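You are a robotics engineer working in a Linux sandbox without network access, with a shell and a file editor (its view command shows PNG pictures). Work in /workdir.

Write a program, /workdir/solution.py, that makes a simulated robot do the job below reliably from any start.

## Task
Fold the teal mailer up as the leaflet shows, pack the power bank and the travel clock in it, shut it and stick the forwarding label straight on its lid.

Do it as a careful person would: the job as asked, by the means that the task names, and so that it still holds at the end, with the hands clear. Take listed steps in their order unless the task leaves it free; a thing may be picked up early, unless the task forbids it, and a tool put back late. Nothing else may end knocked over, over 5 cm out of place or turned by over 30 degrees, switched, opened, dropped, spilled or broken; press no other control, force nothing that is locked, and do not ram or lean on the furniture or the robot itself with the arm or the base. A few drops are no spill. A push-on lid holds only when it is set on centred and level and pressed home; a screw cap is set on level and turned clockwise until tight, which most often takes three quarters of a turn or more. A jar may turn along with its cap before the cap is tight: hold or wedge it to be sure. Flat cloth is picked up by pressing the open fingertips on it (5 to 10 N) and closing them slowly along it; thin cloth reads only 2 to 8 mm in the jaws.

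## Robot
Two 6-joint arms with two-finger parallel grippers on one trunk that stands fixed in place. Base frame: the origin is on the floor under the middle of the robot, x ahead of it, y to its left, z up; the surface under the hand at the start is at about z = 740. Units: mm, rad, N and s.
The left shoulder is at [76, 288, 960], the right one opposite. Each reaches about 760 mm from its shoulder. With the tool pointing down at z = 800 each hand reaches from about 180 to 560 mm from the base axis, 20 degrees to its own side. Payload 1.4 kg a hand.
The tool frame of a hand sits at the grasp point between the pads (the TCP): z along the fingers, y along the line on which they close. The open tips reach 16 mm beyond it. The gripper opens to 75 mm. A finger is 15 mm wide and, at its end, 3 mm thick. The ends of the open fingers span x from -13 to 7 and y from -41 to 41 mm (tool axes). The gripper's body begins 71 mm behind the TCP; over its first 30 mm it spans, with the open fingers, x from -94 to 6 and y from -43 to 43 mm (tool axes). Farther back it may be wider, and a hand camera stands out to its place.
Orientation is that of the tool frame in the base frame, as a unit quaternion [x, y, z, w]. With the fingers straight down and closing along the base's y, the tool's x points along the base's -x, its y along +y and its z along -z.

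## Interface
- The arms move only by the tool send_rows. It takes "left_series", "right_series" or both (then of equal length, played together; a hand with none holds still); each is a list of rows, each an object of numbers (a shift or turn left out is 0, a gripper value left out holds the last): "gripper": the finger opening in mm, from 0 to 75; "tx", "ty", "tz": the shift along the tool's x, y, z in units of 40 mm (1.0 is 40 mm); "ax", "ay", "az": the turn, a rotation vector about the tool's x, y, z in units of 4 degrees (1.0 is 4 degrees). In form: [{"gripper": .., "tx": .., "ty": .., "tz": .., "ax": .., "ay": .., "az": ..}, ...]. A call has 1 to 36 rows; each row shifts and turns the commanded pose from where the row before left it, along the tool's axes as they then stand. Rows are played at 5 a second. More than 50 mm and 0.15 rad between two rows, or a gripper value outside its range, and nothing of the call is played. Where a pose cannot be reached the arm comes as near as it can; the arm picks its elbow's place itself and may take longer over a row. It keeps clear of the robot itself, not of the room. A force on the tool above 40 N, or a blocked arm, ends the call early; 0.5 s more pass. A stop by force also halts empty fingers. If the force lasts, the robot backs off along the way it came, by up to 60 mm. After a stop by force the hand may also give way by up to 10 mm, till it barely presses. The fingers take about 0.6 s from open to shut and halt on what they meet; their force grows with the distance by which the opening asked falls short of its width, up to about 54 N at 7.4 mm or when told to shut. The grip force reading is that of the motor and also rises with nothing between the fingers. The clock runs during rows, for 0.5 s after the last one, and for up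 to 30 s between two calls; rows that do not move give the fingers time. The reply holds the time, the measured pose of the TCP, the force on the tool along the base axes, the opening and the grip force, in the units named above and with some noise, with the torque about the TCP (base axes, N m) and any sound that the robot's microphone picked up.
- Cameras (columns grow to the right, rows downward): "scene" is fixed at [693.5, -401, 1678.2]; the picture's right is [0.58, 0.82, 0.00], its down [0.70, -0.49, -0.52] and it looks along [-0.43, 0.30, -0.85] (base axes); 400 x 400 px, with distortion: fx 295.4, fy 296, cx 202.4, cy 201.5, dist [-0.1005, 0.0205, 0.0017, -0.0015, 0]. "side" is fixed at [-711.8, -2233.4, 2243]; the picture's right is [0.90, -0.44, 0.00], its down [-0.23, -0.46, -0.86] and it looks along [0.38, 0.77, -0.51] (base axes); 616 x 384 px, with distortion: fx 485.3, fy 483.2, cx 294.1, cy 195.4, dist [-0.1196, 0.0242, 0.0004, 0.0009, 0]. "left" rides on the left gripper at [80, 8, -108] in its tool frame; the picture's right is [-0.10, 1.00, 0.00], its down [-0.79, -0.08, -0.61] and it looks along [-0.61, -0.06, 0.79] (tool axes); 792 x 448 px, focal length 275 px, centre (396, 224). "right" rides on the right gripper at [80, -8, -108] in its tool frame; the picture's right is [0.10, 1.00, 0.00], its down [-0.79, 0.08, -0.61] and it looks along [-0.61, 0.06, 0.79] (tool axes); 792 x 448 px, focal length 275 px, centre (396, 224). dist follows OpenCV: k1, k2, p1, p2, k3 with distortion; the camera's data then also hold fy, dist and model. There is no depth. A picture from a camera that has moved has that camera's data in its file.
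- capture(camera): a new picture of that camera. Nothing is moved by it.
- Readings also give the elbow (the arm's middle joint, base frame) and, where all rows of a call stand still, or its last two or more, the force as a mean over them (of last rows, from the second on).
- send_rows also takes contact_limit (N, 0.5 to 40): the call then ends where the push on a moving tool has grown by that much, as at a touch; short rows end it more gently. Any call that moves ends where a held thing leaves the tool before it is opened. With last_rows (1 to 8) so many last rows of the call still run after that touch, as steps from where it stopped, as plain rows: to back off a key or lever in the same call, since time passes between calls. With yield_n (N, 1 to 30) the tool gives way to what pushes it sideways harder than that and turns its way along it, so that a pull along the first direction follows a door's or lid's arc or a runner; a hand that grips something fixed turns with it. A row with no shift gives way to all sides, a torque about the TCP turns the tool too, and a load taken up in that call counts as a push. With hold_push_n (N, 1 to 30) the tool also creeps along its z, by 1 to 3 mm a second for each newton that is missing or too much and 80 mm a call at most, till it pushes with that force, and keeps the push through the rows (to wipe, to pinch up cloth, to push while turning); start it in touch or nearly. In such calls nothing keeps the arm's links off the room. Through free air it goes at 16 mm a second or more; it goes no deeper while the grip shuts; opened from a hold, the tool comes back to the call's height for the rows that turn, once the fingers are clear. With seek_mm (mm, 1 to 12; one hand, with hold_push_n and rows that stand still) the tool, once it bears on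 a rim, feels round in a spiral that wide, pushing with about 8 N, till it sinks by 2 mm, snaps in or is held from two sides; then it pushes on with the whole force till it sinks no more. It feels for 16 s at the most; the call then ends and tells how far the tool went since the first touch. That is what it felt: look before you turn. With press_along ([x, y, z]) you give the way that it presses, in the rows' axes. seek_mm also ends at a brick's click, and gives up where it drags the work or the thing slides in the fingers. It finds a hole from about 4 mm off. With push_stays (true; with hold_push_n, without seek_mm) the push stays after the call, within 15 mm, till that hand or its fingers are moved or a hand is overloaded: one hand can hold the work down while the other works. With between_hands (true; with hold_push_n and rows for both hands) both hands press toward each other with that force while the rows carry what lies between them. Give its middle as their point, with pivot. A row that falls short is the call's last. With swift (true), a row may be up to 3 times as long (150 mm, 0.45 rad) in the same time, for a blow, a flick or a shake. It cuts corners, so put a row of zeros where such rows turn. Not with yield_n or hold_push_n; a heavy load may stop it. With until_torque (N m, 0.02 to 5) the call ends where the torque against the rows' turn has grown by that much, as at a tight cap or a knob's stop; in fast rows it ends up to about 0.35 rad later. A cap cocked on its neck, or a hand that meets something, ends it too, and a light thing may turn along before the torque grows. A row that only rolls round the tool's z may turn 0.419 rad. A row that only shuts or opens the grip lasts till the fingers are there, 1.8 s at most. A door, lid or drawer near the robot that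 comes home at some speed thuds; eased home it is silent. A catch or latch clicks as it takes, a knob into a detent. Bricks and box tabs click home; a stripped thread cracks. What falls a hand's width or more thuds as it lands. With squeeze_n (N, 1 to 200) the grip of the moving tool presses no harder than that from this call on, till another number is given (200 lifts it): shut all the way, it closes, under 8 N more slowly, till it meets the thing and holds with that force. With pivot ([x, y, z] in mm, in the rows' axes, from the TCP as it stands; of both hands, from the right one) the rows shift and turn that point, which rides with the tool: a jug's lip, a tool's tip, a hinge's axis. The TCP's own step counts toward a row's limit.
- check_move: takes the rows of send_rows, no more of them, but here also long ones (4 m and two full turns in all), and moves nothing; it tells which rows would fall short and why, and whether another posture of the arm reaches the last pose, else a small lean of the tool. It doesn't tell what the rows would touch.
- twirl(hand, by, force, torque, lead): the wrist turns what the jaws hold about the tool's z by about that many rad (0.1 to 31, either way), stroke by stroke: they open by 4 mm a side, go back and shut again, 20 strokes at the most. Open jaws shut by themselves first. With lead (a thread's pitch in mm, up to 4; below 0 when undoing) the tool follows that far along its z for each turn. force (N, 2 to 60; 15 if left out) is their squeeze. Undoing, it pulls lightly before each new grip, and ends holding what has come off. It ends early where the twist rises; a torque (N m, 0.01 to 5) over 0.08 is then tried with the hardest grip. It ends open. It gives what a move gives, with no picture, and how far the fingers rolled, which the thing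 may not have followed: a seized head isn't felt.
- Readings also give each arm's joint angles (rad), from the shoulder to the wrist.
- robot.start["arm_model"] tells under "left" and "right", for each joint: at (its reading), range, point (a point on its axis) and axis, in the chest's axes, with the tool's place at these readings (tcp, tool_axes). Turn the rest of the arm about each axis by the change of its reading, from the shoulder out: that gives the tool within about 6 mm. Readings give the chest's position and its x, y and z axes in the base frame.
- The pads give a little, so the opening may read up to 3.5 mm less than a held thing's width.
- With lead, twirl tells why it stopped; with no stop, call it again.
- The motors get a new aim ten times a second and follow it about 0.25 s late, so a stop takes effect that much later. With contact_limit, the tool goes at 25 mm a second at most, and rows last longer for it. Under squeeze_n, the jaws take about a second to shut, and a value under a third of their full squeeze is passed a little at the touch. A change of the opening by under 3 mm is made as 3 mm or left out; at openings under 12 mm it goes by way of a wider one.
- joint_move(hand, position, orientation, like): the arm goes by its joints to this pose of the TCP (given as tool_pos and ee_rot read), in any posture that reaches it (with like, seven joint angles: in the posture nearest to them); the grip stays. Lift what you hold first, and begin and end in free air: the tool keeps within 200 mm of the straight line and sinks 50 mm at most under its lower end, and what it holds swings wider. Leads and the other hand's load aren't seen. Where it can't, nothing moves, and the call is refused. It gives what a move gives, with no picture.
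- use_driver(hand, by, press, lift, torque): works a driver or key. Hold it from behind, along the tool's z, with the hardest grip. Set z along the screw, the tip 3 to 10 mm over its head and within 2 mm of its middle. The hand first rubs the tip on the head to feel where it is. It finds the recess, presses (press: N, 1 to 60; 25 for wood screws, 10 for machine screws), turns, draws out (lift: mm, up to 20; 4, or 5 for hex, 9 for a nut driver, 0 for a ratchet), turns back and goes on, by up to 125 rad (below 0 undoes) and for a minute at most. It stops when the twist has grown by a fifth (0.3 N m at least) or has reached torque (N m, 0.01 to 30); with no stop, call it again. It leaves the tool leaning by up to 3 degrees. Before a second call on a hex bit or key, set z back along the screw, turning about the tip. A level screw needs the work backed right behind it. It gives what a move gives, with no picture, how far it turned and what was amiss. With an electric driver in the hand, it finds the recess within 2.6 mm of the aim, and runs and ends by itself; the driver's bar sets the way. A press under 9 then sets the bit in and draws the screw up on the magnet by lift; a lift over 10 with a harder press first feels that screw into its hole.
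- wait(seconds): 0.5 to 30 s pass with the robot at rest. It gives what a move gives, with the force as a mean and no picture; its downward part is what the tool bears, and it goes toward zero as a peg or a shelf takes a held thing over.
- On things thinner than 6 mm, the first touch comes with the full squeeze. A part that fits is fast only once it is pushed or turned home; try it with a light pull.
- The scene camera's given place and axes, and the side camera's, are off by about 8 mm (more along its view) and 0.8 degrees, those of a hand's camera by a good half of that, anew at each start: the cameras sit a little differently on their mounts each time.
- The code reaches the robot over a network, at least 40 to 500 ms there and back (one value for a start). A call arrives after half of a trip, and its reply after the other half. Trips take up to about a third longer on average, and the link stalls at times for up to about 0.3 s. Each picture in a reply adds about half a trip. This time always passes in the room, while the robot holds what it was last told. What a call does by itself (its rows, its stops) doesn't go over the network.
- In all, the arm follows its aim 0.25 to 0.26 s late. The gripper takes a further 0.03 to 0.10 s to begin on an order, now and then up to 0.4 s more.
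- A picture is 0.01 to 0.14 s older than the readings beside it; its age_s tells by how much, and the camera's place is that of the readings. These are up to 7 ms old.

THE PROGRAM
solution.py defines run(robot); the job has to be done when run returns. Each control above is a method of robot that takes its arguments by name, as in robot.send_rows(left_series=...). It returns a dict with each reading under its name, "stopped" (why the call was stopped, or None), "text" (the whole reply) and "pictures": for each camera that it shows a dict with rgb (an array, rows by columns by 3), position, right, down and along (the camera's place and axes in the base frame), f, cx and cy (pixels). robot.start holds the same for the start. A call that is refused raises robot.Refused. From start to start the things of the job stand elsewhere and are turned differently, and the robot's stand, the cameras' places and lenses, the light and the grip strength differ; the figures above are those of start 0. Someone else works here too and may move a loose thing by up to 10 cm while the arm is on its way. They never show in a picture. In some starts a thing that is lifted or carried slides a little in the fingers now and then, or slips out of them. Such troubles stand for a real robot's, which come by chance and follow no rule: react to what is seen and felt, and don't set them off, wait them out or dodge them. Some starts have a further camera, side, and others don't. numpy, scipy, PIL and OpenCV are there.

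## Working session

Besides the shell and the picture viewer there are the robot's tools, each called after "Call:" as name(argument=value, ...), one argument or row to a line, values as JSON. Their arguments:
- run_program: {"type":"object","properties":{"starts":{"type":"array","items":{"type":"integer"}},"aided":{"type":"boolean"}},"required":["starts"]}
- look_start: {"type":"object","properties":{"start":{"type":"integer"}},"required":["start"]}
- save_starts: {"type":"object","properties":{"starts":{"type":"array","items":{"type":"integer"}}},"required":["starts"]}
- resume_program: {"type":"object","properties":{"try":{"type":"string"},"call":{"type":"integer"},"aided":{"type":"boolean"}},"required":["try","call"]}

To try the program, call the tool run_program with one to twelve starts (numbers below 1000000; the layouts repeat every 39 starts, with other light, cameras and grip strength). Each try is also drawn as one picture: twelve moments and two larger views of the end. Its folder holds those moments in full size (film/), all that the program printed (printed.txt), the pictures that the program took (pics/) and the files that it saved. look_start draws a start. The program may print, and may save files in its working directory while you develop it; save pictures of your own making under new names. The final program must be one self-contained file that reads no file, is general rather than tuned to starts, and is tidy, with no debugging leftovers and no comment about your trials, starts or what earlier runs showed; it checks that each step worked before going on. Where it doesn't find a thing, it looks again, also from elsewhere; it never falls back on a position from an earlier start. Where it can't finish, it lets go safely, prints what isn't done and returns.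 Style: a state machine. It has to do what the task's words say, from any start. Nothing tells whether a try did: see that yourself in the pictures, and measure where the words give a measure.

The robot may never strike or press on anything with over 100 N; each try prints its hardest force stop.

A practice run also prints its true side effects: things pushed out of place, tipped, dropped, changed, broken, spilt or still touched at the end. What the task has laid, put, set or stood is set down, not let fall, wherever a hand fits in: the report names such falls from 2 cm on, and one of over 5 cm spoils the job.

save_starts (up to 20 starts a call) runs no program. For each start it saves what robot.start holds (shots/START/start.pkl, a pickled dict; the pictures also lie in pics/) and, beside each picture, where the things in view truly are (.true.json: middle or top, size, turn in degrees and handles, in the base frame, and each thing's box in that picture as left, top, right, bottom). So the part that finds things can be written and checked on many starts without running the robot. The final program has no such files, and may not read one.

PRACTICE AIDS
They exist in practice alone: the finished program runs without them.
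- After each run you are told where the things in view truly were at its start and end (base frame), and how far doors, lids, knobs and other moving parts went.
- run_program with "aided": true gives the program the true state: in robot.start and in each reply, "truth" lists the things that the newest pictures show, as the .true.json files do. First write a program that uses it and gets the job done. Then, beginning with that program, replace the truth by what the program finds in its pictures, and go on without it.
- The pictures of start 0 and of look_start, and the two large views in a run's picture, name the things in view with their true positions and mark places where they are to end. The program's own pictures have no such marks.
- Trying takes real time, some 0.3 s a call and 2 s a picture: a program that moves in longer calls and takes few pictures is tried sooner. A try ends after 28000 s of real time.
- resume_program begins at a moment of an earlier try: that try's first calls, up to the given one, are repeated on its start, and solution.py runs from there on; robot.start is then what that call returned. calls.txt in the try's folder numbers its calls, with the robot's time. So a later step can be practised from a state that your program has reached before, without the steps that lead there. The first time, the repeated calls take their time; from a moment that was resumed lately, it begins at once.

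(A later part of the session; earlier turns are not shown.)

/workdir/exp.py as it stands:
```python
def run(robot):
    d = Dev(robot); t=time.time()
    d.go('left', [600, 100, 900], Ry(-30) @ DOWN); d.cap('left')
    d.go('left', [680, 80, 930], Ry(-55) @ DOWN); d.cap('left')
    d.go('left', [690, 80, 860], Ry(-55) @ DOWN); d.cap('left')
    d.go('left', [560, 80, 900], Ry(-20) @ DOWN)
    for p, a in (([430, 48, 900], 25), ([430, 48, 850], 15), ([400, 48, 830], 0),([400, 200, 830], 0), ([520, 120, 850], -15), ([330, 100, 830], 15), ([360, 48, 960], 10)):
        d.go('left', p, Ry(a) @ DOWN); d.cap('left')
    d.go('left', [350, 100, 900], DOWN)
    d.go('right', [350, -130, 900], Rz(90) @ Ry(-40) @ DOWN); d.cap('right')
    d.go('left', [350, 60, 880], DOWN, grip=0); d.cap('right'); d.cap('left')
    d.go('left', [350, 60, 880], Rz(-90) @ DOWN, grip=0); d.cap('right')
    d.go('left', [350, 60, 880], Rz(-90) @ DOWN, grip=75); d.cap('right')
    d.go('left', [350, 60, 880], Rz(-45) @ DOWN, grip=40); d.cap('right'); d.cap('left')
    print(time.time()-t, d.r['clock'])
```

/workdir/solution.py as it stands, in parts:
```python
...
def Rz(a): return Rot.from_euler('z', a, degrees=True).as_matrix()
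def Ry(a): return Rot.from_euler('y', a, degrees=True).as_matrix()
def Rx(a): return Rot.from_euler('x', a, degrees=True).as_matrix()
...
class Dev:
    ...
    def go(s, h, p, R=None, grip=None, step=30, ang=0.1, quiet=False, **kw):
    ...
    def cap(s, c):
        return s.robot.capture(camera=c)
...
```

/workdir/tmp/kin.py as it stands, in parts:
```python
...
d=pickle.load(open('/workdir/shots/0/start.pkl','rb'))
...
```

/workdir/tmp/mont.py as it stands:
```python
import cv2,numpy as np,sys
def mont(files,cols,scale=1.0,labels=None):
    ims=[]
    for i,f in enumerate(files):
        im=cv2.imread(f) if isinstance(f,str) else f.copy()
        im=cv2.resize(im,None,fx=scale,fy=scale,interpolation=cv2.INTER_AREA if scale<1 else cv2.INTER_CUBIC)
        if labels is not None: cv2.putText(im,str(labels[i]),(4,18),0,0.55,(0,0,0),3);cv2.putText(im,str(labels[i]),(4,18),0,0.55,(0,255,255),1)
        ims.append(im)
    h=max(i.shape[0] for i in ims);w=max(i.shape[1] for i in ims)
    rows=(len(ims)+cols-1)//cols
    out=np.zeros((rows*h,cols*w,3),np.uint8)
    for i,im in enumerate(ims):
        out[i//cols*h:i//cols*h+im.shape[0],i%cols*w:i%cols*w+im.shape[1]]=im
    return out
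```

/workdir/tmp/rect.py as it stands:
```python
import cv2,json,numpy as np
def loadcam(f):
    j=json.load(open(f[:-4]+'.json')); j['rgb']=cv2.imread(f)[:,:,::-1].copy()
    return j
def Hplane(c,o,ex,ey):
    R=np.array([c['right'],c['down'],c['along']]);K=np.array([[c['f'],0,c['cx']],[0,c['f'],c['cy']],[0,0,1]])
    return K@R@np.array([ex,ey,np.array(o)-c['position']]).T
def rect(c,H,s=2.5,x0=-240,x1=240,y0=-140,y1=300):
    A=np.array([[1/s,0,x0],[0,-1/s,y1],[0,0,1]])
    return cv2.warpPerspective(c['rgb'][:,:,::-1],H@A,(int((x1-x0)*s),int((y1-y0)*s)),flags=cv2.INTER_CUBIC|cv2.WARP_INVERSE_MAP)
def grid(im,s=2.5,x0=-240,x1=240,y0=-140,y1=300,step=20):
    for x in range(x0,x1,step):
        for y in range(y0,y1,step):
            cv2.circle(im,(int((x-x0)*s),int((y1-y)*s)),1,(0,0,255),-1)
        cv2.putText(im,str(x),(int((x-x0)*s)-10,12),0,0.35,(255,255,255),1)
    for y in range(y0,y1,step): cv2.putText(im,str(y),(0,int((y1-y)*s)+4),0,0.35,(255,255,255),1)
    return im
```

View /workdir/tmp/a.png

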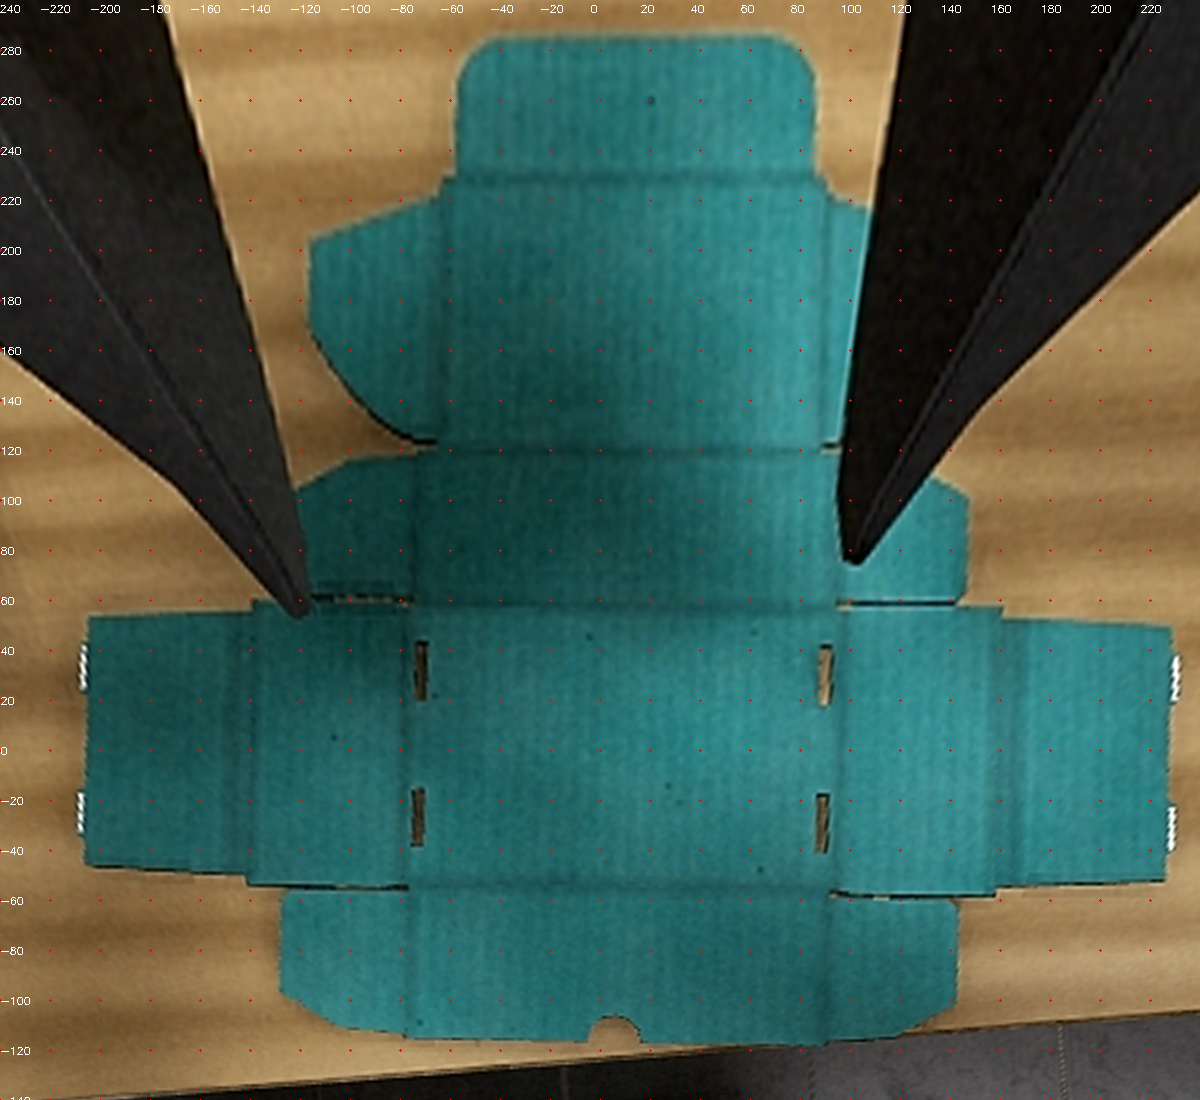

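```bash
cd /workdir
cat > src/geom.py <<'E'
import numpy as np
import cv2
from scipy.spatial.transform import Rotation

TABLE_Z = 740.0
CARD = 2.8


def unit(v):
    v = np.asarray(v, float)
    return v / np.linalg.norm(v)


def turn(axis, degrees):
    """Rotation matrix about an axis."""
    return cv2.Rodrigues(unit(axis) * np.radians(degrees))[0]


def rot_x(degrees):
    return turn((1, 0, 0), degrees)


def rot_y(degrees):
    return turn((0, 1, 0), degrees)


def rot_z(degrees):
    return turn((0, 0, 1), degrees)


def rot_exp(vector):
    return cv2.Rodrigues(np.asarray(vector, float))[0]


def rot_log(matrix):
    return Rotation.from_matrix(matrix).as_rotvec()


def frame(rotation=None, origin=(0, 0, 0)):
    T = np.eye(4)
    if rotation is not None:
        T[:3, :3] = rotation
    T[:3, 3] = origin
    return T


def inverse(T):
    return frame(T[:3, :3].T, -T[:3, :3].T @ T[:3, 3])


def apply(T, points):
    return np.asarray(points, float) @ T[:3, :3].T + T[:3, 3]


def wrap(degrees):
    return (degrees + 180.0) % 360.0 - 180.0


def orthonormal(matrix):
    u, _, vt = np.linalg.svd(matrix)
    return u @ vt
E
cat > tmp/outline.py <<'E'
# half outlines (x>=0) for refinement
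import numpy as np
def arc(cx,cy,r,a0,a1,n): return [(cx+r*np.cos(a),cy+r*np.sin(a)) for a in np.radians(np.linspace(a0,a1,n))]
HALF=[(0,-106.5)]+arc(0,-117,10.5,60,0,3)+[(85,-117),(85,-115.5),(112,-112),(135,-98),(135,-59),(88,-59),(88,-56),(150,-56),(150,-53.5),(160,-53),(217,-49.5),(217,49.5),(160,53),(150,53.5),(150,56),(88,56),(88,59),(135,59),(135,98),(112,112),(85,115.5),(85,119.5),(77,119.5),(77,123),(88,124),(102,132),(118,150),(130,168),(130,203),(77,222),(77,229),(72,229)]+arc(52,266,20,0,90,5)
E
cat > tmp/flatfit.py <<'E'
import sys; sys.path.insert(0,'/workdir/src'); sys.path.insert(0,'/workdir/tmp')
from geom import *
from rect import *
from outline import HALF
from scipy.ndimage import map_coordinates
OUT=np.array(HALF+[(-x,y) for x,y in HALF[:0:-1]])
def camT(c): return frame(orthonormal(np.array([c['right'],c['down'],c['along']]).T),c['position'])
def proj(c,Tcb,P):
    X=apply(Tcb,P); return X[:,:2]/X[:,2:]*c['f']+[c['cx'],c['cy']],X
def samples(step=4):
    P=[];D=[]
    for a,b in zip(OUT,np.roll(OUT,-1,0)):
        L=np.linalg.norm(b-a)
        if L<8: continue
        if abs(abs(a[1])-57.5)<2 and abs(abs(b[1])-57.5)<2: continue
        n=int(L/step)
        for t in (np.arange(n)+.5)/n: P.append(a+(b-a)*t);D.append((b-a)/L)
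    return np.array(P),np.array(D)
SP,SD=samples()
def fit(c,Tcb,ranges=(30,20,12,8,5,3,3)):
    rgb=cv2.GaussianBlur(c['rgb'].astype(np.float32),(0,0),0.7)
    teal=(rgb[...,1]-rgb[...,0])/(rgb[...,1]+rgb[...,0]+30)
    wood=(rgb[...,0]-rgb[...,2])/(rgb[...,2]+rgb[...,0]+30)
    lin=rgb[...,1]-rgb[...,0]
    for rg in ranges:
        cam=inverse(Tcb)[:3,3]; N=np.c_[SD[:,1],-SD[:,0]]
        facing=((cam[:2]-SP)*N).sum(1)>0
        P=np.c_[SP,np.where(facing,0,CARD)]
        u,X=proj(c,Tcb,P);u2,_=proj(c,Tcb,P+np.c_[SD,0*facing]);u3,_=proj(c,Tcb,P+np.c_[N,0*facing])
        t=u2-u;t/=np.linalg.norm(t,axis=1)[:,None];n=np.c_[t[:,1],-t[:,0]];n*=np.sign(((u3-u)*n).sum(1))[:,None]
        s=np.arange(-rg-3,rg+3.01,0.5);Q=u[:,None]+s[None,:,None]*n[:,None]
        g=lambda im:map_coordinates(im,[Q[...,1],Q[...,0]],order=1,cval=0)
        T,W,L=g(teal),g(wood),g(lin)
        ok=(T[:,:-12]>0.12)&(W[:,12:]>0.1)
        grad=(L[:,5:-7]-L[:,7:-5])*ok*np.exp(-(s[6:-6]/rg)**2/2)
        k=grad.argmax(1);good=(grad.max(1)>3)&(X[:,2]>10)
        G=(L[:,5:-7]-L[:,7:-5]);i=np.arange(len(k));k=np.clip(k,2,G.shape[1]-3)
        w=np.maximum(0,G[i[:,None],k[:,None]+np.arange(-2,3)]);d=(w*s[6:-6][k[:,None]+np.arange(-2,3)]).sum(1)/(w.sum(1)+1e-6)
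        tgt=u+d[:,None]*n
        for it in range(4):
            u,X=proj(c,Tcb,P);r=((tgt-u)*n).sum(1)
            J=np.c_[n*c['f']/X[:,2:],-(n*X[:,:2]).sum(1)*c['f']/X[:,2]**2]
            J=np.c_[J,np.cross(X,J)];wt=good/(1+(r/(0.2*rg))**2)
            dx=np.linalg.solve(J.T@(J*wt[:,None])+np.diag([.01]*3+[100]*3)*rg,J.T@(r*wt))
            Tcb=frame(rot_exp(dx[3:]),dx[:3])@Tcb
    return Tcb,good.sum(),np.median(abs(r[good])) if good.any() else 9
def truthT(s):
    import glob
    for f in glob.glob(f'/workdir/shots/{s}/pics/*.true.json'):
        for t in json.load(open(f))['things']:
            if t['name']=='teal mailer': return frame(rot_z(t['yaw']),t['centre'][:2]+[740])
if __name__=='__main__':
    np.set_printoptions(precision=1,suppress=True,linewidth=200)
    acc=[];S=4
    for s in range(39):
        B=truthT(s)
        for h in('left','right'):
            c=loadcam(f'/workdir/shots/{s}/pics/000_{h}.png');C=camT(c)
            T,n,e=fit(c,inverse(C)@B)
            Ct=B@inverse(T)
            if n>120 and e<0.6:
                print(s,h,n,round(e,2),c['f'],Ct[:3,3]-C[:3,3],np.degrees(rot_log(Ct[:3,:3]@C[:3,:3].T)))
                K=np.array([[c['f'],0,c['cx']],[0,c['f'],c['cy']],[0,0,1]])
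                H=K@np.c_[T[:3,0],T[:3,1],T[:3,3]+T[:3,2]*CARD]
                im=rect(c,H,S)
                acc.append(im[:,int(240*S):]);acc.append(im[:,int(240*S):0:-1])
    out=np.zeros_like(acc[0])
    for y in range(0,out.shape[0],100):
        A=np.array([a[y:y+100] for a in acc]).astype(np.float32);w=((A.max(-1)>75))[...,None]
        out[y:y+100]=(A*w).sum(0)/np.maximum(1,w.sum(0))
    cv2.imwrite('avg.png',out)
    grid(out,S,0,240,step=10)
    for x,y in HALF: cv2.circle(out,(int(x*S),int((300-y)*S)),2,(255,0,255),-1)
    cv2.imwrite('a.png',out)
E
cd tmp; python3 flatfit.py
```

```text
0 left 226 0.25 275.2 [  0.8 -11.4 -18.4] [ 2.1 -1.4  1.9]
0 right 201 0.09 275.2 [-0.  -3.4 -1.1] [-1.2  0.8  2.7]
1 left 294 0.43 275.2 [-3.  -0.9 -1.1] [ 1.  -0.3  1.2]
1 right 298 0.5 275.2 [ 3.  -2.9  2.6] [-1.7  1.8 -0.8]
2 left 218 0.06 275.2 [ 0.7  5.  -2.6] [ 1.5 -0.6 -0.4]
2 right 303 0.11 275.2 [ -9.1  14.  -11.9] [-0.1 -3.7  0.7]
3 left 283 0.43 275.2 [-9.6  2.9 -7.3] [-3.  -3.6  0.8]
3 right 201 0.47 275.2 [  2.   6. -11.] [ 2.1  2.8 -2.3]
4 left 237 0.47 275.2 [ 3.7  4.4 -5.1] [ 1.8  0.8 -2.6]
4 right 272 0.42 275.2 [-11.5  14.4  -1.2] [-1.  -0.6 -6.9]
5 left 306 0.48 275.2 [-4.5 -0.4 -4.8] [-1.5 -2.9  1.2]
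5 right 278 0.47 275.2 [ -5.4   4.4 -12.4] [ 2.  -2.   1.7]
6 left 330 0.47 275.2 [ 2.2  6.4 -5.1] [ 3.3  0.6 -2.3]
6 right 312 0.43 275.2 [ 1.2 12.1 -7.9] [ 1.9  1.4 -1. ]
7 left 277 0.06 275.2 [-4.4  2.4 -7.9] [ 1.7 -3.  -1. ]
7 right 305 0.45 275.2 [  4.6  15.8 -16.6] [ 0.2 -1.8 -2.8]
8 left 338 0.44 275.2 [-3.2 -9.5 -3.4] [ 0.2 -1.9  1.8]
8 right 316 0.44 275.2 [ -1.1   2.1 -12.6] [ 1.2  0.6 -1.4]
9 left 270 0.09 275.2 [-5.8 -3.4  1.6] [1.2 0.  0.2]
9 right 287 0.43 275.2 [ -0.7   2.5 -12.2] [ 0.2 -1.8  4.1]
10 left 301 0.44 275.2 [1.6 4.6 3.9] [ 2.   1.3 -2.7]
10 right 147 0.07 275.2 [-12.3  14.6 -13.1] [-1.3 -2.1 -2.9]
11 left 233 0.4 275.2 [-0.4  0.   1.6] [ 1.9 -0.7  0.9]
11 right 270 0.45 275.2 [ 0.9 -0.8  0.4] [ 0.3  2.2 -1.6]
12 left 306 0.5 275.2 [ -5.6   2.1 -14.3] [-4. -2. -1.]
12 right 319 0.47 275.2 [ 3.9 -5.2  2.9] [-3.1  3.4  1.8]
13 left 276 0.43 275.2 [ -1.   -1.  -13.7] [-0.6 -2.1 -0.3]
13 right 309 0.49 275.2 [-7.7  6.3  3.4] [ 1.9 -1.6 -0.3]
14 left 239 0.42 275.2 [-4.1 -6.3 -9.3] [-0.5 -2.7 -0.5]
14 right 248 0.42 275.2 [-8.2 -2.6  0.8] [-1.3 -1.3  3.1]
15 left 299 0.46 275.2 [  8.2 -10.2  -2.1] [1.7 3.3 4. ]
15 right 310 0.44 275.2 [  9.7  -2.7 -12.3] [ 2.2  1.6 -1.4]
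16 left 268 0.07 275.2 [-5.4 -4.7 -5.7] [-2.3 -2.6  2.9]
16 right 222 0.41 275.2 [-3.8 -2.5  4.3] [-1.6 -0.2  1. ]
17 left 236 0.45 275.2 [  3.6   7.  -17.2] [-1.6 -2.4 -0.8]
17 right 258 0.42 275.2 [11.6 -0.4 -7.6] [-4.2 -0.8  0.9]
18 left 281 0.44 275.2 [ -3.7 -12.4 -11.4] [ 0.5 -2.1  4.6]
18 right 263 0.44 275.2 [-7.7  1.9  1.6] [-0.6  0.5 -2. ]
19 left 296 0.2 275.2 [-0.5 -4.1  3.2] [ 2.7 -0.7  0.4]
19 right 285 0.45 275.2 [ 2.3  2.6 -3.3] [-0.3 -0.2  2.8]
20 left 240 0.48 275.2 [-3.   3.7  6.6] [ 1.3  0.9 -1.4]
20 right 221 0.47 275.2 [-1.   0.4 -8.1] [ 1.9  0.5 -0.1]
21 left 267 0.42 275.2 [-5.7 -5.2  4. ] [ 1.4 -2.  -1.6]
21 right 277 0.45 275.2 [ -1.8   0.6 -23.3] [ 1.6 -2.2 -1.6]
22 left 227 0.44 275.2 [ 2.4 14.3 -5.5] [-0.6  1.7 -2.6]
22 right 240 0.48 275.2 [-4.1  2.2  0.3] [0.7 0.4 0.1]
23 left 246 0.49 275.2 [1.9 1.5 0.3] [-4.3  1.8  1.7]
23 right 298 0.5 275.2 [ -2.3   3.4 -19.5] [ 1.4 -1.5  3.4]
24 left 289 0.49 275.2 [-11.5  -2.8  -1.2] [-2.2 -4.   1.3]
24 right 307 0.46 275.2 [-12.7   3.8 -11.5] [ 0.6 -6.4  3.2]
25 left 295 0.45 275.2 [2.2 8.5 0.2] [-2.4 -0.2 -3.2]
25 right 267 0.38 275.2 [11.2 -7.   0.1] [-3.7  3.6  3.1]
26 left 272 0.08 275.2 [-4.9 -2.1 -1.1] [-0.9 -1.   1.2]
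26 right 276 0.41 275.2 [ 3.4  4.  -3.2] [-0.4  0.4 -1.9]
27 left 280 0.45 275.2 [ -6.   -1.2 -16.1] [-2.7 -5.1 -1.9]
27 right 284 0.48 275.2 [ 4.8 -1.7  1.5] [-3.2  1.   0.7]
28 left 313 0.44 275.2 [  1.5  -9.4 -23.9] [-2.1 -3.9  0.5]
28 right 293 0.09 275.2 [10.8  8.8 -9.5] [ 3.2  1.  -1.8]
29 left 297 0.46 275.2 [ 2.5  6.3 -7.8] [ 2.6 -1.3 -0.3]
29 right 299 0.48 275.2 [-5.1  2.4  0.1] [ 1.  -0.1 -1.4]
30 left 274 0.43 275.2 [-2.7  4.3 -0.2] [ 2.3 -1.  -1.2]
30 right 261 0.1 275.2 [  1.8   3.2 -13.2] [-0.8 -1.2 -0.9]
31 left 314 0.48 275.2 [-2.5  5.8  0.6] [-1.2  2.3 -0.5]
31 right 271 0.48 275.2 [-4.3  4.4 -7.6] [ 0.3 -1.  -1.3]
32 left 267 0.49 275.2 [-8.5 -2.  -7.9] [-1.7 -4.7  0.1]
32 right 304 0.49 275.2 [-9.5  3.6 -4.5] [-1.9 -1.1 -1.4]
33 left 300 0.49 275.2 [ 2.9  5.1 -8. ] [-0.  -0.1  0. ]
33 right 298 0.48 275.2 [ 3.4 -0.4 -2.7] [-1.1  0.9  0.3]
34 left 283 0.44 275.2 [-4.4  6.3 -7.6] [ 1.5 -1.8 -3.2]
34 right 306 0.46 275.2 [-3.  12.2 -4.4] [-1.5 -0.7 -3.5]
35 left 313 0.43 275.2 [5.8 2.6 0.3] [0.9 0.5 0.2]
35 right 226 0.05 275.2 [ -3.6  -3.2 -10.5] [-2.3 -0.8  4.3]
36 left 297 0.44 275.2 [ -8.5 -10.8 -10.3] [-2.3 -2.2  2. ]
36 right 251 0.06 275.2 [14.7  8.5 -5.9] [2.1 3.3 1.5]
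37 left 313 0.46 275.2 [ -5.3  -6.3 -11.1] [-2.4 -1.5  3.5]
37 right 183 0.44 275.2 [ 5.1 10.5 -4.1] [-3.7  0.6 -1.5]
38 left 296 0.48 275.2 [-4.4 11.8 -2.7] [-1.1 -0.7 -1.7]
38 right 171 0.39 275.2 [ 9.2 15.3  2. ] [ 2.3  4.9 -3. ]
```

View /workdir/tmp/a.png

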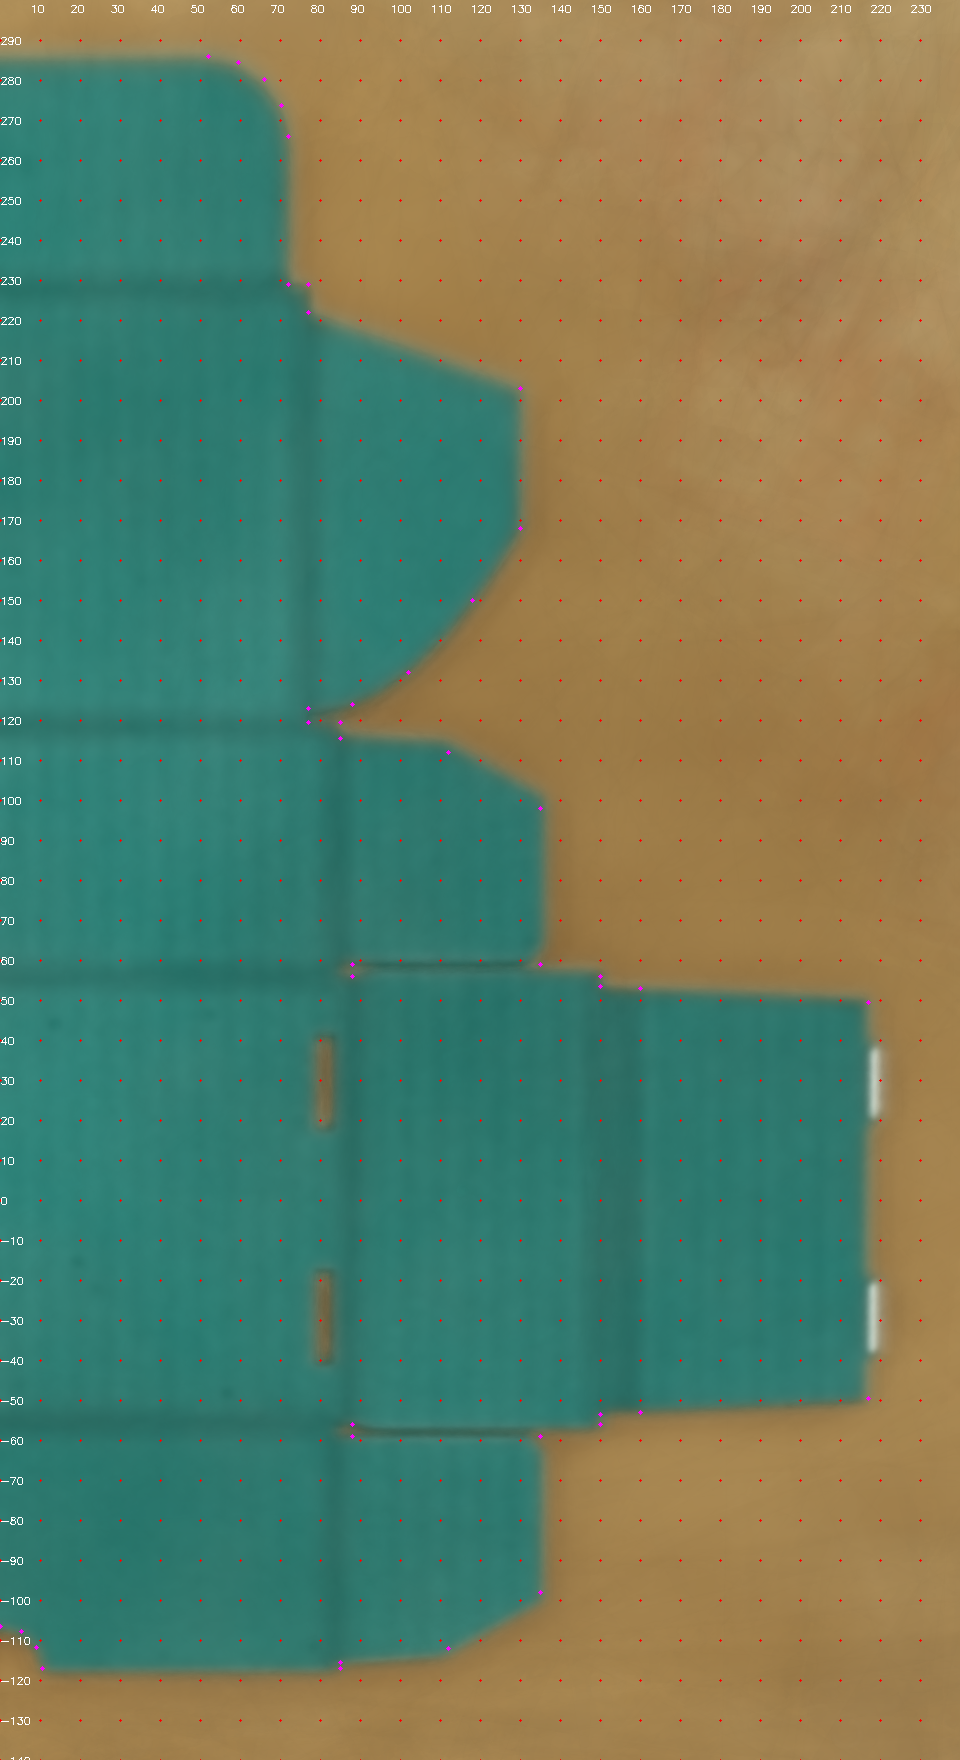

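```bash
cd /workdir/tmp; python3 -c "
from mont import *
ims=[];lab=[]
for s,h in ((0,'right'),(2,'left'),(1,'left'),(7,'left'),(3,'left'),(9,'left')):
    im=cv2.imread(f'../shots/{s}/pics/000_{h}.png')
    ims.append(cv2.resize(im[160:240,295:515],None,fx=4,fy=4,interpolation=cv2.INTER_NEAREST));lab.append(f'{s}{h}')
cv2.imwrite('a.png',mont(ims,2,1,lab))
"
```

```text
(no output)
```

View /workdir/tmp/a.png

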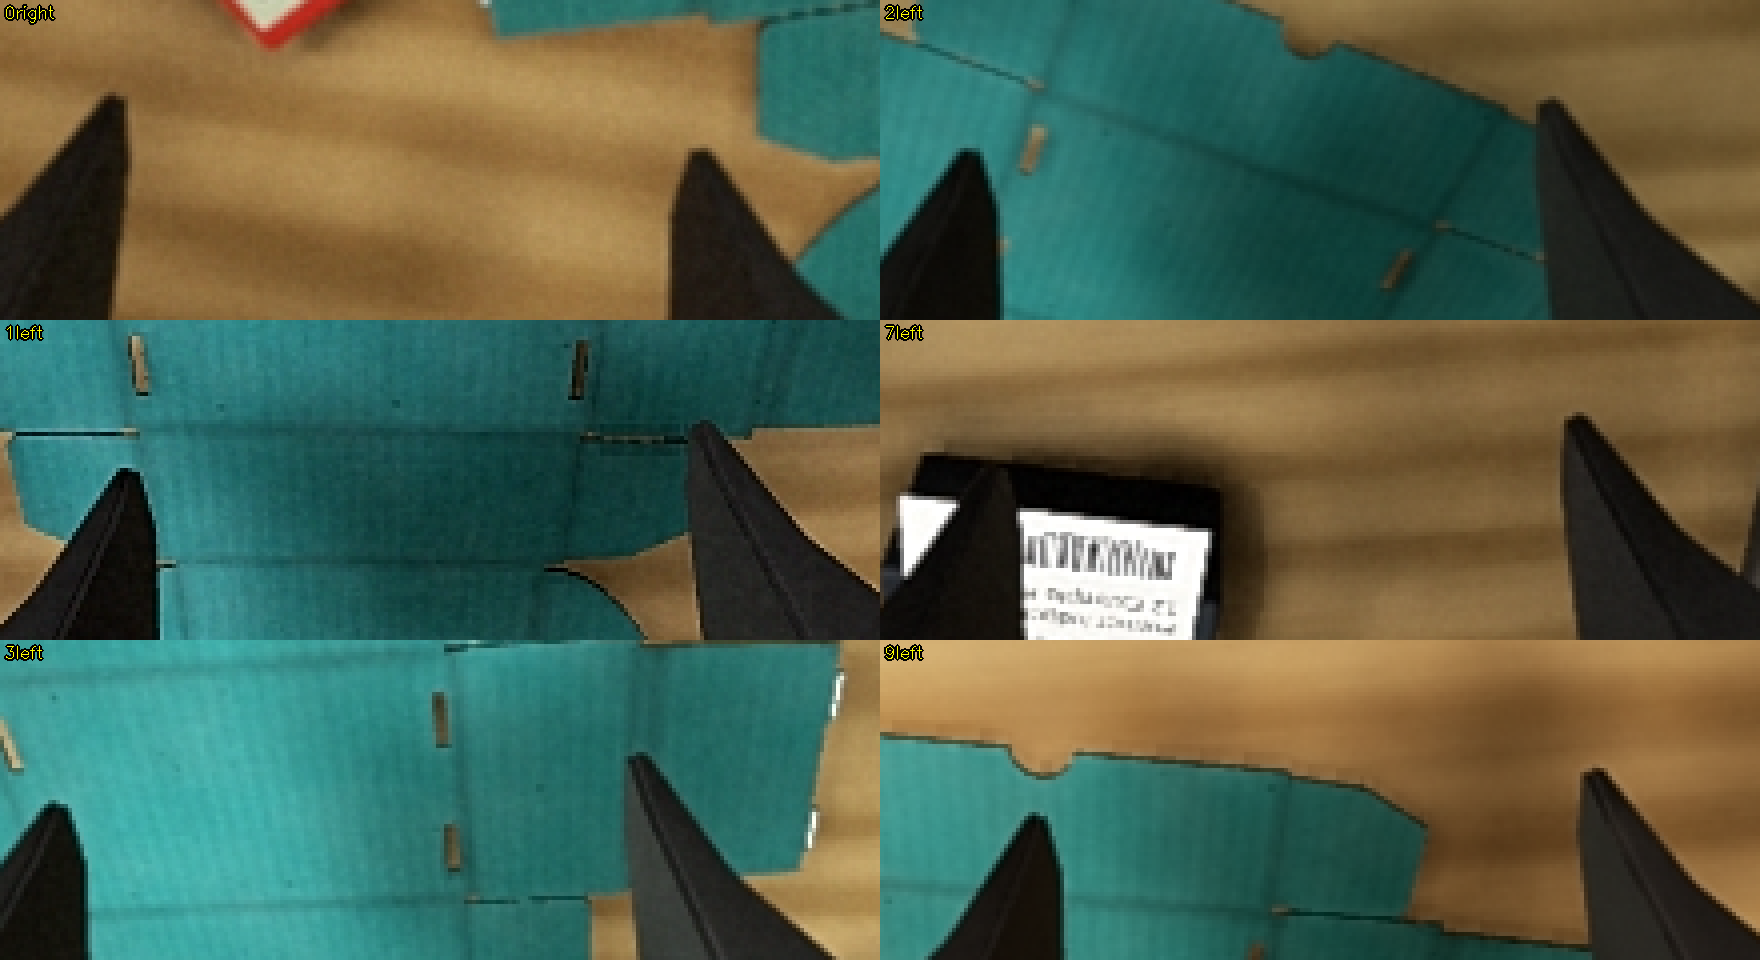

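```bash
cd /workdir; cat > src/kin.py <<'E'


# ---------------------------------------------------------------- arm kinematics

JOINTS = [0, 1, 3, 4, 5, 6]
DOWN = np.diag([-1.0, 1.0, -1.0])


def cross(a, b):
    a, b = np.asarray(a, float), np.asarray(b, float)
    return a[..., [1, 2, 0]] * b[..., [2, 0, 1]] - a[..., [2, 0, 1]] * b[..., [1, 2, 0]]


class Chain:
    """The nominal chain of one arm, as the motors' readings describe it."""

    def __init__(self, model, chest):
        self.at = np.array(model['at'])[JOINTS]
        self.limits = np.array(model['range'])[JOINTS]
        self.points = apply(chest, np.array(model['point'])[JOINTS])
        self.axes = np.array([unit(chest[:3, :3] @ model['axis'][j]) for j in JOINTS])
        self.tool = chest @ frame(orthonormal(np.array(model['tool_axes']).T), model['tcp'])

    def forward(self, q):
        """Tool frame, joint points and joint axes."""
        R, t = np.eye(3), np.zeros(3)
        points, axes = np.empty((6, 3)), np.empty((6, 3))
        for i in range(6):
            points[i], axes[i] = R @ self.points[i] + t, R @ self.axes[i]
            R = R @ rot_exp(self.axes[i] * (q[i] - self.at[i]))
            t = points[i] - R @ self.points[i]
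        return frame(R, t) @ self.tool, points, axes

    def solve(self, goal, q, rounds=40):
        """Joint angles for a tool frame, and by how much they miss it (mm)."""
        q = np.array(q, float)
        for _ in range(rounds):
            T, points, axes = self.forward(q)
            error = np.r_[goal[:3, 3] - T[:3, 3], 200 * cv2.Rodrigues(goal[:3, :3] @ T[:3, :3].T)[0].ravel()]
            if np.linalg.norm(error) < 0.03:
                break
            J = np.r_[cross(axes, T[:3, 3] - points).T, 200 * axes.T]
            step = np.linalg.solve(J.T @ J + 20 * np.eye(6), J.T @ error)
            q = np.clip(q + step * min(1.0, 0.4 / (np.abs(step).max() + 1e-9)), *self.limits.T)
        return q, np.linalg.norm(error)
E
cat > exp.py <<'E'
def run(robot):
    d = Dev(robot); rng = np.random.default_rng(1)
    m = [t for t in robot.start['truth'] if t['name'] == 'teal mailer'][0]
    c = np.array(m['centre'])
    chest = frame(None, robot.start['chest position'])
    home = {'left': [230, 330, 960], 'right': [230, -330, 960]}
    for h in home: d.go(h, home[h], DOWN, quiet=True)
    for h, sg in (('left', 1), ('right', -1)):
        ch = Chain(robot.start['arm_model'][h], chest)
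        n = 0; tries = 0
        while n < 24 and tries < 3000:
            tries += 1
            p = c + [rng.uniform(-130, 100), sg*rng.uniform(-40, 200), 0]; p[2] = rng.uniform(800, 930)
            R = Rz(-sg*rng.uniform(-40, 110)) @ Ry(rng.uniform(-30, 25)) @ Rx(rng.uniform(-35, 35)) @ DOWN
            cam = p + R @ [80, 0, -108]; v = R @ unit([-.45, 0, .89])
            hit = cam + v*(740-cam[2])/v[2]
            if v[2] > -0.4 or np.linalg.norm(hit-c) > 130 or p[0] < 250 or (p[2] < 860 and p[1] > 170): continue
            q = np.array(d.r[h+'_joint angles'])[JOINTS]; ok = True
            p0, R0 = d.cmd[h]
            for t in np.linspace(0, 1, 8):
                q, e = ch.solve(frame(R0 @ rot_exp(t*rot_log(R0.T @ R)), p0+(p-p0)*t), q)
                if e > .5 or (np.minimum(q-ch.limits[:, 0], ch.limits[:, 1]-q).min() < (0.12 if t > .2 else 0)) or q[2] < .6: ok = False; break
            if not ok: continue
            d.go(h, p, R, grip=0 if n % 3 == 1 else 75, quiet=True); d.cap(h); n += 1
        d.go(h, d.cmd[h][0]+[0, 0, 20], quiet=True)
        d.go(h, home[h], DOWN, quiet=True)
E
cat > build.sh <<'E'
#!/bin/bash
# usage: build.sh part1 part2 ... (names in src/), then exp.py
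cd /workdir; for p in "$@"; do cat src/$p.py; done > solution.py; cat exp.py >> solution.py
E
chmod +x build.sh; ./build.sh geom kin dev
```

```text
(no output)
```

Call:
run_program(
  starts=[28,1,24],
  aided=true,
)

```text
start 28: the program ran to its end; ended at 193 s after 102 calls; force stops 0; side effects: none; picture: runs/006_start28/film.png
truly, at the start (base frame, mm): teal mailer middle [448.0, -4.0, 741.0], turned -83.0 degrees; power bank middle [649.0, -199.0, 748.0], turned -128.0 degrees; teal mailer inside top [452.0, -3.0, 743.0], turned -83.0 degrees; travel clock middle [608.0, -341.0, 749.0], turned 82.0 degrees; forwarding label middle [481.0, 314.0, 815.0], turned -80.0 degrees; teal mailer left front ear middle [349.0, 95.0, 741.0], turned to -0.0 degrees (shut 90.0, open 0.0); teal mailer front wall middle [361.0, -14.0, 741.0], turned to 0.0 degrees (shut 90.0, open 0.0); teal mailer left outer wall middle [434.0, 115.0, 741.0], turned to -0.0 degrees (shut 90.0, open 0.0); teal mailer left wall top middle [430.0, 150.0, 741.0], turned to -0.0 degrees (shut 90.0, open 0.0); teal mailer left inner wall middle [426.0, 184.0, 741.0], turned to 0.0 degrees (shut 90.0, open 0.0); teal mailer right front ear middle [375.0, -123.0, 741.0], turned to -0.0 degrees (shut 90.0, open 0.0); teal mailer left back ear middle [521.0, 116.0, 741.0], turned to 0.0 degrees (shut 90.0, open 0.0); teal mailer right outer wall middle [462.0, -123.0, 741.0], turned to -0.0 degrees (shut 90.0, open 0.0); teal mailer back wall middle [536.0, 7.0, 741.0], turned to -0.0 degrees (shut 90.0, open 0.0); teal mailer right wall top middle [466.0, -157.0, 741.0], turned to -0.0 degrees (shut 90.0, open 0.0); teal mailer right inner wall middle [470.0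, -191.0, 741.0], turned to 0.0 degrees (shut 90.0, open 0.0)
truly, at the end (base frame, mm): teal mailer middle [448.0, -4.0, 741.0], turned -83.0 degrees; power bank middle [649.0, -199.0, 748.0], turned -128.0 degrees; teal mailer inside top [452.0, -3.0, 743.0], turned -83.0 degrees; travel clock middle [608.0, -341.0, 749.0], turned 82.0 degrees; forwarding label middle [481.0, 314.0, 815.0], turned -80.0 degrees; teal mailer left inner wall middle [426.0, 184.0, 741.0], turned to 0.0 degrees (shut 90.0, open 0.0); teal mailer right front ear middle [375.0, -123.0, 741.0], turned to -0.0 degrees (shut 90.0, open 0.0); teal mailer left front ear middle [349.0, 95.0, 741.0], turned to -0.0 degrees (shut 90.0, open 0.0); teal mailer left wall top middle [430.0, 150.0, 741.0], turned to -0.0 degrees (shut 90.0, open 0.0); label feeder middle [528.0, 323.0, 777.0], turned -80.0 degrees; teal mailer right inner wall middle [470.0, -191.0, 741.0], turned to 0.0 degrees (shut 90.0, open 0.0); teal mailer right wall top middle [466.0, -157.0, 741.0], turned to -0.0 degrees (shut 90.0, open 0.0); teal mailer left outer wall middle [434.0, 115.0, 741.0], turned to -0.0 degrees (shut 90.0, open 0.0); teal mailer right outer wall middle [462.0, -123.0, 741.0], turned to -0.0 degrees (shut 90.0, open 0.0); teal mailer front wall middle [361.0, -14.0, 741.0], turned to 0.0 degrees (shut 90.0, open 0.0); teal mailer left back ear middle [521.0, 116.0, 741.0], turned to 0.0 degrees (shut 90.0, open 0.0)
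truly, parts that move: teal mailer left front ear turns from 90 (shut) to 0 (open) degrees: -0 at the start, -0 to -0 on the way, -0 at the end; teal mailer front wall turns from 90 (shut) to 0 (open) degrees: 0 at the start, 0 to 0 on the way, 0 at the end; teal mailer left outer wall turns from 90 (shut) to 0 (open) degrees: -0 at the start, -0 to -0 on the way, -0 at the end; teal mailer left wall top turns from 90 (shut) to 0 (open) degrees: -0 at the start, -0 to -0 on the way, -0 at the end; teal mailer left inner wall turns from 90 (shut) to 0 (open) degrees: 0 at the start, 0 to 0 on the way, 0 at the end; teal mailer right front ear turns from 90 (shut) to 0 (open) degrees: -0 at the start, -0 to -0 on the way, -0 at the end; teal mailer left back ear turns from 90 (shut) to 0 (open) degrees: 0 at the start, 0 to 0 on the way, 0 at the end; teal mailer right outer wall turns from 90 (shut) to 0 (open) degrees: -0 at the start, -0 to -0 on the way, -0 at the end

start 1: the program ran to its end; ended at 141 s after 102 calls; force stops 0; side effects: none; picture: runs/006_start1/film.png
truly, at the start (base frame, mm): teal mailer middle [382.0, 100.0, 741.0], turned -96.0 degrees; power bank middle [653.0, -256.0, 748.0], turned -89.0 degrees; teal mailer inside top [386.0, 100.0, 743.0], turned -96.0 degrees; travel clock middle [351.0, -306.0, 749.0], turned 148.0 degrees; forwarding label middle [413.0, 431.0, 815.0], turned -84.0 degrees; teal mailer right inner wall middle [363.0, -88.0, 741.0], turned to 0.0 degrees (shut 90.0, open 0.0); teal mailer right wall top middle [367.0, -54.0, 741.0], turned to -0.0 degrees (shut 90.0, open 0.0); teal mailer right outer wall middle [370.0, -19.0, 741.0], turned to -0.0 degrees (shut 90.0, open 0.0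); teal mailer right front ear middle [285.0, -1.0, 741.0], turned to -0.0 degrees (shut 90.0, open 0.0); teal mailer front wall middle [294.0, 109.0, 741.0], turned to 0.0 degrees (shut 90.0, open 0.0); teal mailer right back ear middle [457.0, -18.0, 741.0], turned to -0.0 degrees (shut 90.0, open 0.0); teal mailer left front ear middle [306.0, 218.0, 741.0], turned to -0.0 degrees (shut 90.0, open 0.0); teal mailer left outer wall middle [393.0, 220.0, 741.0], turned to -0.0 degrees (shut 90.0, open 0.0); teal mailer left wall top middle [397.0, 254.0, 741.0], turned to -0.0 degrees (shut 90.0, open 0.0); teal mailer back wall middle [469.0, 92.0, 741.0], turned to -0.0 degrees (shut 90.0, open 0.0); teal mailer right lid wing middle [546.0, -16.0, 741.0], turned to 0.0 degrees (shut 90.0, open 0.0)
truly, at the end (base frame, mm): teal mailer middle [382.0, 100.0, 741.0], turned -96.0 degrees; power bank middle [653.0, -256.0, 748.0], turned -89.0 degrees; teal mailer inside top [386.0, 100.0, 743.0], turned -96.0 degrees; travel clock middle [351.0, -306.0, 749.0], turned 148.0 degrees; forwarding label middle [413.0, 431.0, 815.0], turned -84.0 degrees; teal mailer left front ear middle [306.0, 218.0, 741.0], turned to -0.0 degrees (shut 90.0, open 0.0); teal mailer left inner wall middle [400.0, 289.0, 741.0], turned to 0.0 degrees (shut 90.0, open 0.0); teal mailer left wall top middle [397.0, 254.0, 741.0], turned to -0.0 degrees (shut 90.0, open 0.0); teal mailer left outer wall middle [393.0, 220.0, 741.0], turned to -0.0 degrees (shut 90.0, open 0.0); label feeder middle [461.0, 436.0, 777.0], turned -84.0 degrees; teal mailer front wall middle [294.0, 109.0, 741.0], turned to 0.0 degrees (shut 90.0, open 0.0); teal mailer right inner wall middle [363.0, -88.0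, 741.0], turned to 0.0 degrees (shut 90.0, open 0.0); teal mailer left back ear middle [479.0, 201.0, 741.0], turned to 0.0 degrees (shut 90.0, open 0.0); teal mailer right wall top middle [367.0, -54.0, 741.0], turned to -0.0 degrees (shut 90.0, open 0.0); teal mailer right front ear middle [285.0, -1.0, 741.0], turned to -0.0 degrees (shut 90.0, open 0.0); teal mailer back wall middle [469.0, 92.0, 741.0], turned to -0.0 degrees (shut 90.0, open 0.0)
truly, parts that move: teal mailer right inner wall turns from 90 (shut) to 0 (open) degrees: 0 at the start, 0 to 0 on the way, 0 at the end; teal mailer right wall top turns from 90 (shut) to 0 (open) degrees: -0 at the start, -0 to -0 on the way, -0 at the end; teal mailer right outer wall turns from 90 (shut) to 0 (open) degrees: -0 at the start, -0 to -0 on the way, -0 at the end; teal mailer right front ear turns from 90 (shut) to 0 (open) degrees: -0 at the start, -0 to -0 on the way, -0 at the end; teal mailer front wall turns from 90 (shut) to 0 (open) degrees: 0 at the start, 0 to 0 on the way, 0 at the end; teal mailer right back ear turns from 90 (shut) to 0 (open) degrees: -0 at the start, -0 to -0 on the way, -0 at the end; teal mailer left front ear turns from 90 (shut) to 0 (open) degrees: -0 at the start, -0 to -0 on the way, -0 at the end; teal mailer left outer wall turns from 90 (shut) to 0 (open) degrees: -0 at the start, -0 to -0 on the way, -0 at the end
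["right hand out of reach, approached as far as the arm can: row 8 (row 8: the arm would meet the robot's body; short by 5.0 mm and 0.017 rad)"]

start 24: the program ran to its end; ended at 202 s after 102 calls; force stops 0; side effects: none; picture: runs/006_start24/film.png
truly, at the start (base frame, mm): teal mailer middle [384.0, -31.0, 741.0], turned -106.0 degrees; power bank middle [515.0, -336.0, 748.0], turned -32.0 degrees; teal mailer inside top [388.0, -32.0, 743.0], turned -106.0 degrees; travel clock middle [399.0, -296.0, 749.0], turned 58.0 degrees; forwarding label middle [595.0, 299.0, 815.0], turned -96.0 degrees; teal mailer right wall top middle [340.0, -179.0, 741.0], turned to -0.0 degrees (shut 90.0, open 0.0); teal mailer right inner wall middle [330.0, -212.0, 741.0], turned to 0.0 degrees (shut 90.0, open 0.0); teal mailer left front ear middle [332.0, 99.0, 741.0], turned to -0.0 degrees (shut 90.0, open 0.0); teal mailer right outer wall middle [350.0, -146.0, 741.0], turned to -0.0 degrees (shut 90.0, open 0.0); teal mailer front wall middle [300.0, -6.0, 741.0], turned to 0.0 degrees (shut 90.0, open 0.0); teal mailer left outer wall middle [418.0, 84.0, 741.0], turned to -0.0 degrees (shut 90.0, open 0.0); teal mailer right back ear middle [436.0, -161.0, 741.0], turned to -0.0 degrees (shut 90.0, open 0.0); teal mailer right front ear middle [270.0, -112.0, 741.0], turned to -0.0 degrees (shut 90.0, open 0.0); teal mailer left wall top middle [428.0, 118.0, 741.0], turned to -0.0 degrees (shut 90.0, open 0.0); teal mailer left inner wall middle [437.0, 151.0, 741.0], turned to 0.0 degrees (shut 90.0, open 0.0); teal mailer left back ear middle [498.0, 50.0, 741.0], turned to 0.0 degrees (shut 90.0, open 0.0)
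truly, at the end (base frame, mm): teal mailer middle [384.0, -31.0, 741.0], turned -106.0 degrees; power bank middle [515.0, -336.0, 748.0], turned -32.0 degrees; teal mailer inside top [388.0, -32.0, 743.0], turned -106.0 degrees; travel clock middle [399.0, -296.0, 749.0], turned 58.0 degrees; forwarding label middle [595.0, 299.0, 815.0], turned -96.0 degrees; teal mailer right inner wall middle [330.0, -212.0, 741.0], turned to 0.0 degrees (shut 90.0, open 0.0); teal mailer right wall top middle [340.0, -179.0, 741.0], turned to -0.0 degrees (shut 90.0, open 0.0); teal mailer right outer wall middle [350.0, -146.0, 741.0], turned to -0.0 degrees (shut 90.0, open 0.0); teal mailer right front ear middle [270.0, -112.0, 741.0], turned to -0.0 degrees (shut 90.0, open 0.0); teal mailer left front ear middle [332.0, 99.0, 741.0], turned to -0.0 degrees (shut 90.0, open 0.0); teal mailer right back ear middle [436.0, -161.0, 741.0], turned to -0.0 degrees (shut 90.0, open 0.0); teal mailer left inner wall middle [437.0, 151.0, 741.0], turned to 0.0 degrees (shut 90.0, open 0.0); teal mailer left wall top middle [428.0, 118.0, 741.0], turned to -0.0 degrees (shut 90.0, open 0.0); teal mailer left outer wall middle [418.0, 84.0, 741.0], turned to -0.0 degrees (shut 90.0, open 0.0); teal mailer right lid wing middle [523.0, -176.0, 741.0], turned to 0.0 degrees (shut 90.0, open 0.0); teal mailer front wall middle [300.0, -6.0, 741.0], turned to 0.0 degrees (shut 90.0, open 0.0)
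truly, parts that move: teal mailer right wall top turns from 90 (shut) to 0 (open) degrees: -0 at the start, -0 to -0 on the way, -0 at the end; teal mailer right inner wall turns from 90 (shut) to 0 (open) degrees: 0 at the start, 0 to 0 on the way, 0 at the end; teal mailer left front ear turns from 90 (shut) to 0 (open) degrees: -0 at the start, -0 to -0 on the way, -0 at the end; teal mailer right outer wall turns from 90 (shut) to 0 (open) degrees: -0 at the start, -0 to -0 on the way, -0 at the end; teal mailer front wall turns from 90 (shut) to 0 (open) degrees: 0 at the start, 0 to 0 on the way, 0 at the end; teal mailer left outer wall turns from 90 (shut) to 0 (open) degrees: -0 at the start, -0 to -0 on the way, -0 at the end; teal mailer right back ear turns from 90 (shut) to 0 (open) degrees: -0 at the start, -0 to -0 on the way, -0 at the end; teal mailer right front ear turns from 90 (shut) to 0 (open) degrees: -0 at the start, -0 to -0 on the way, -0 at the end
```

```bash
cd /workdir; ls runs
```

```text
003_start3
004_start3
005_start3
006_start1
006_start24
006_start28
```

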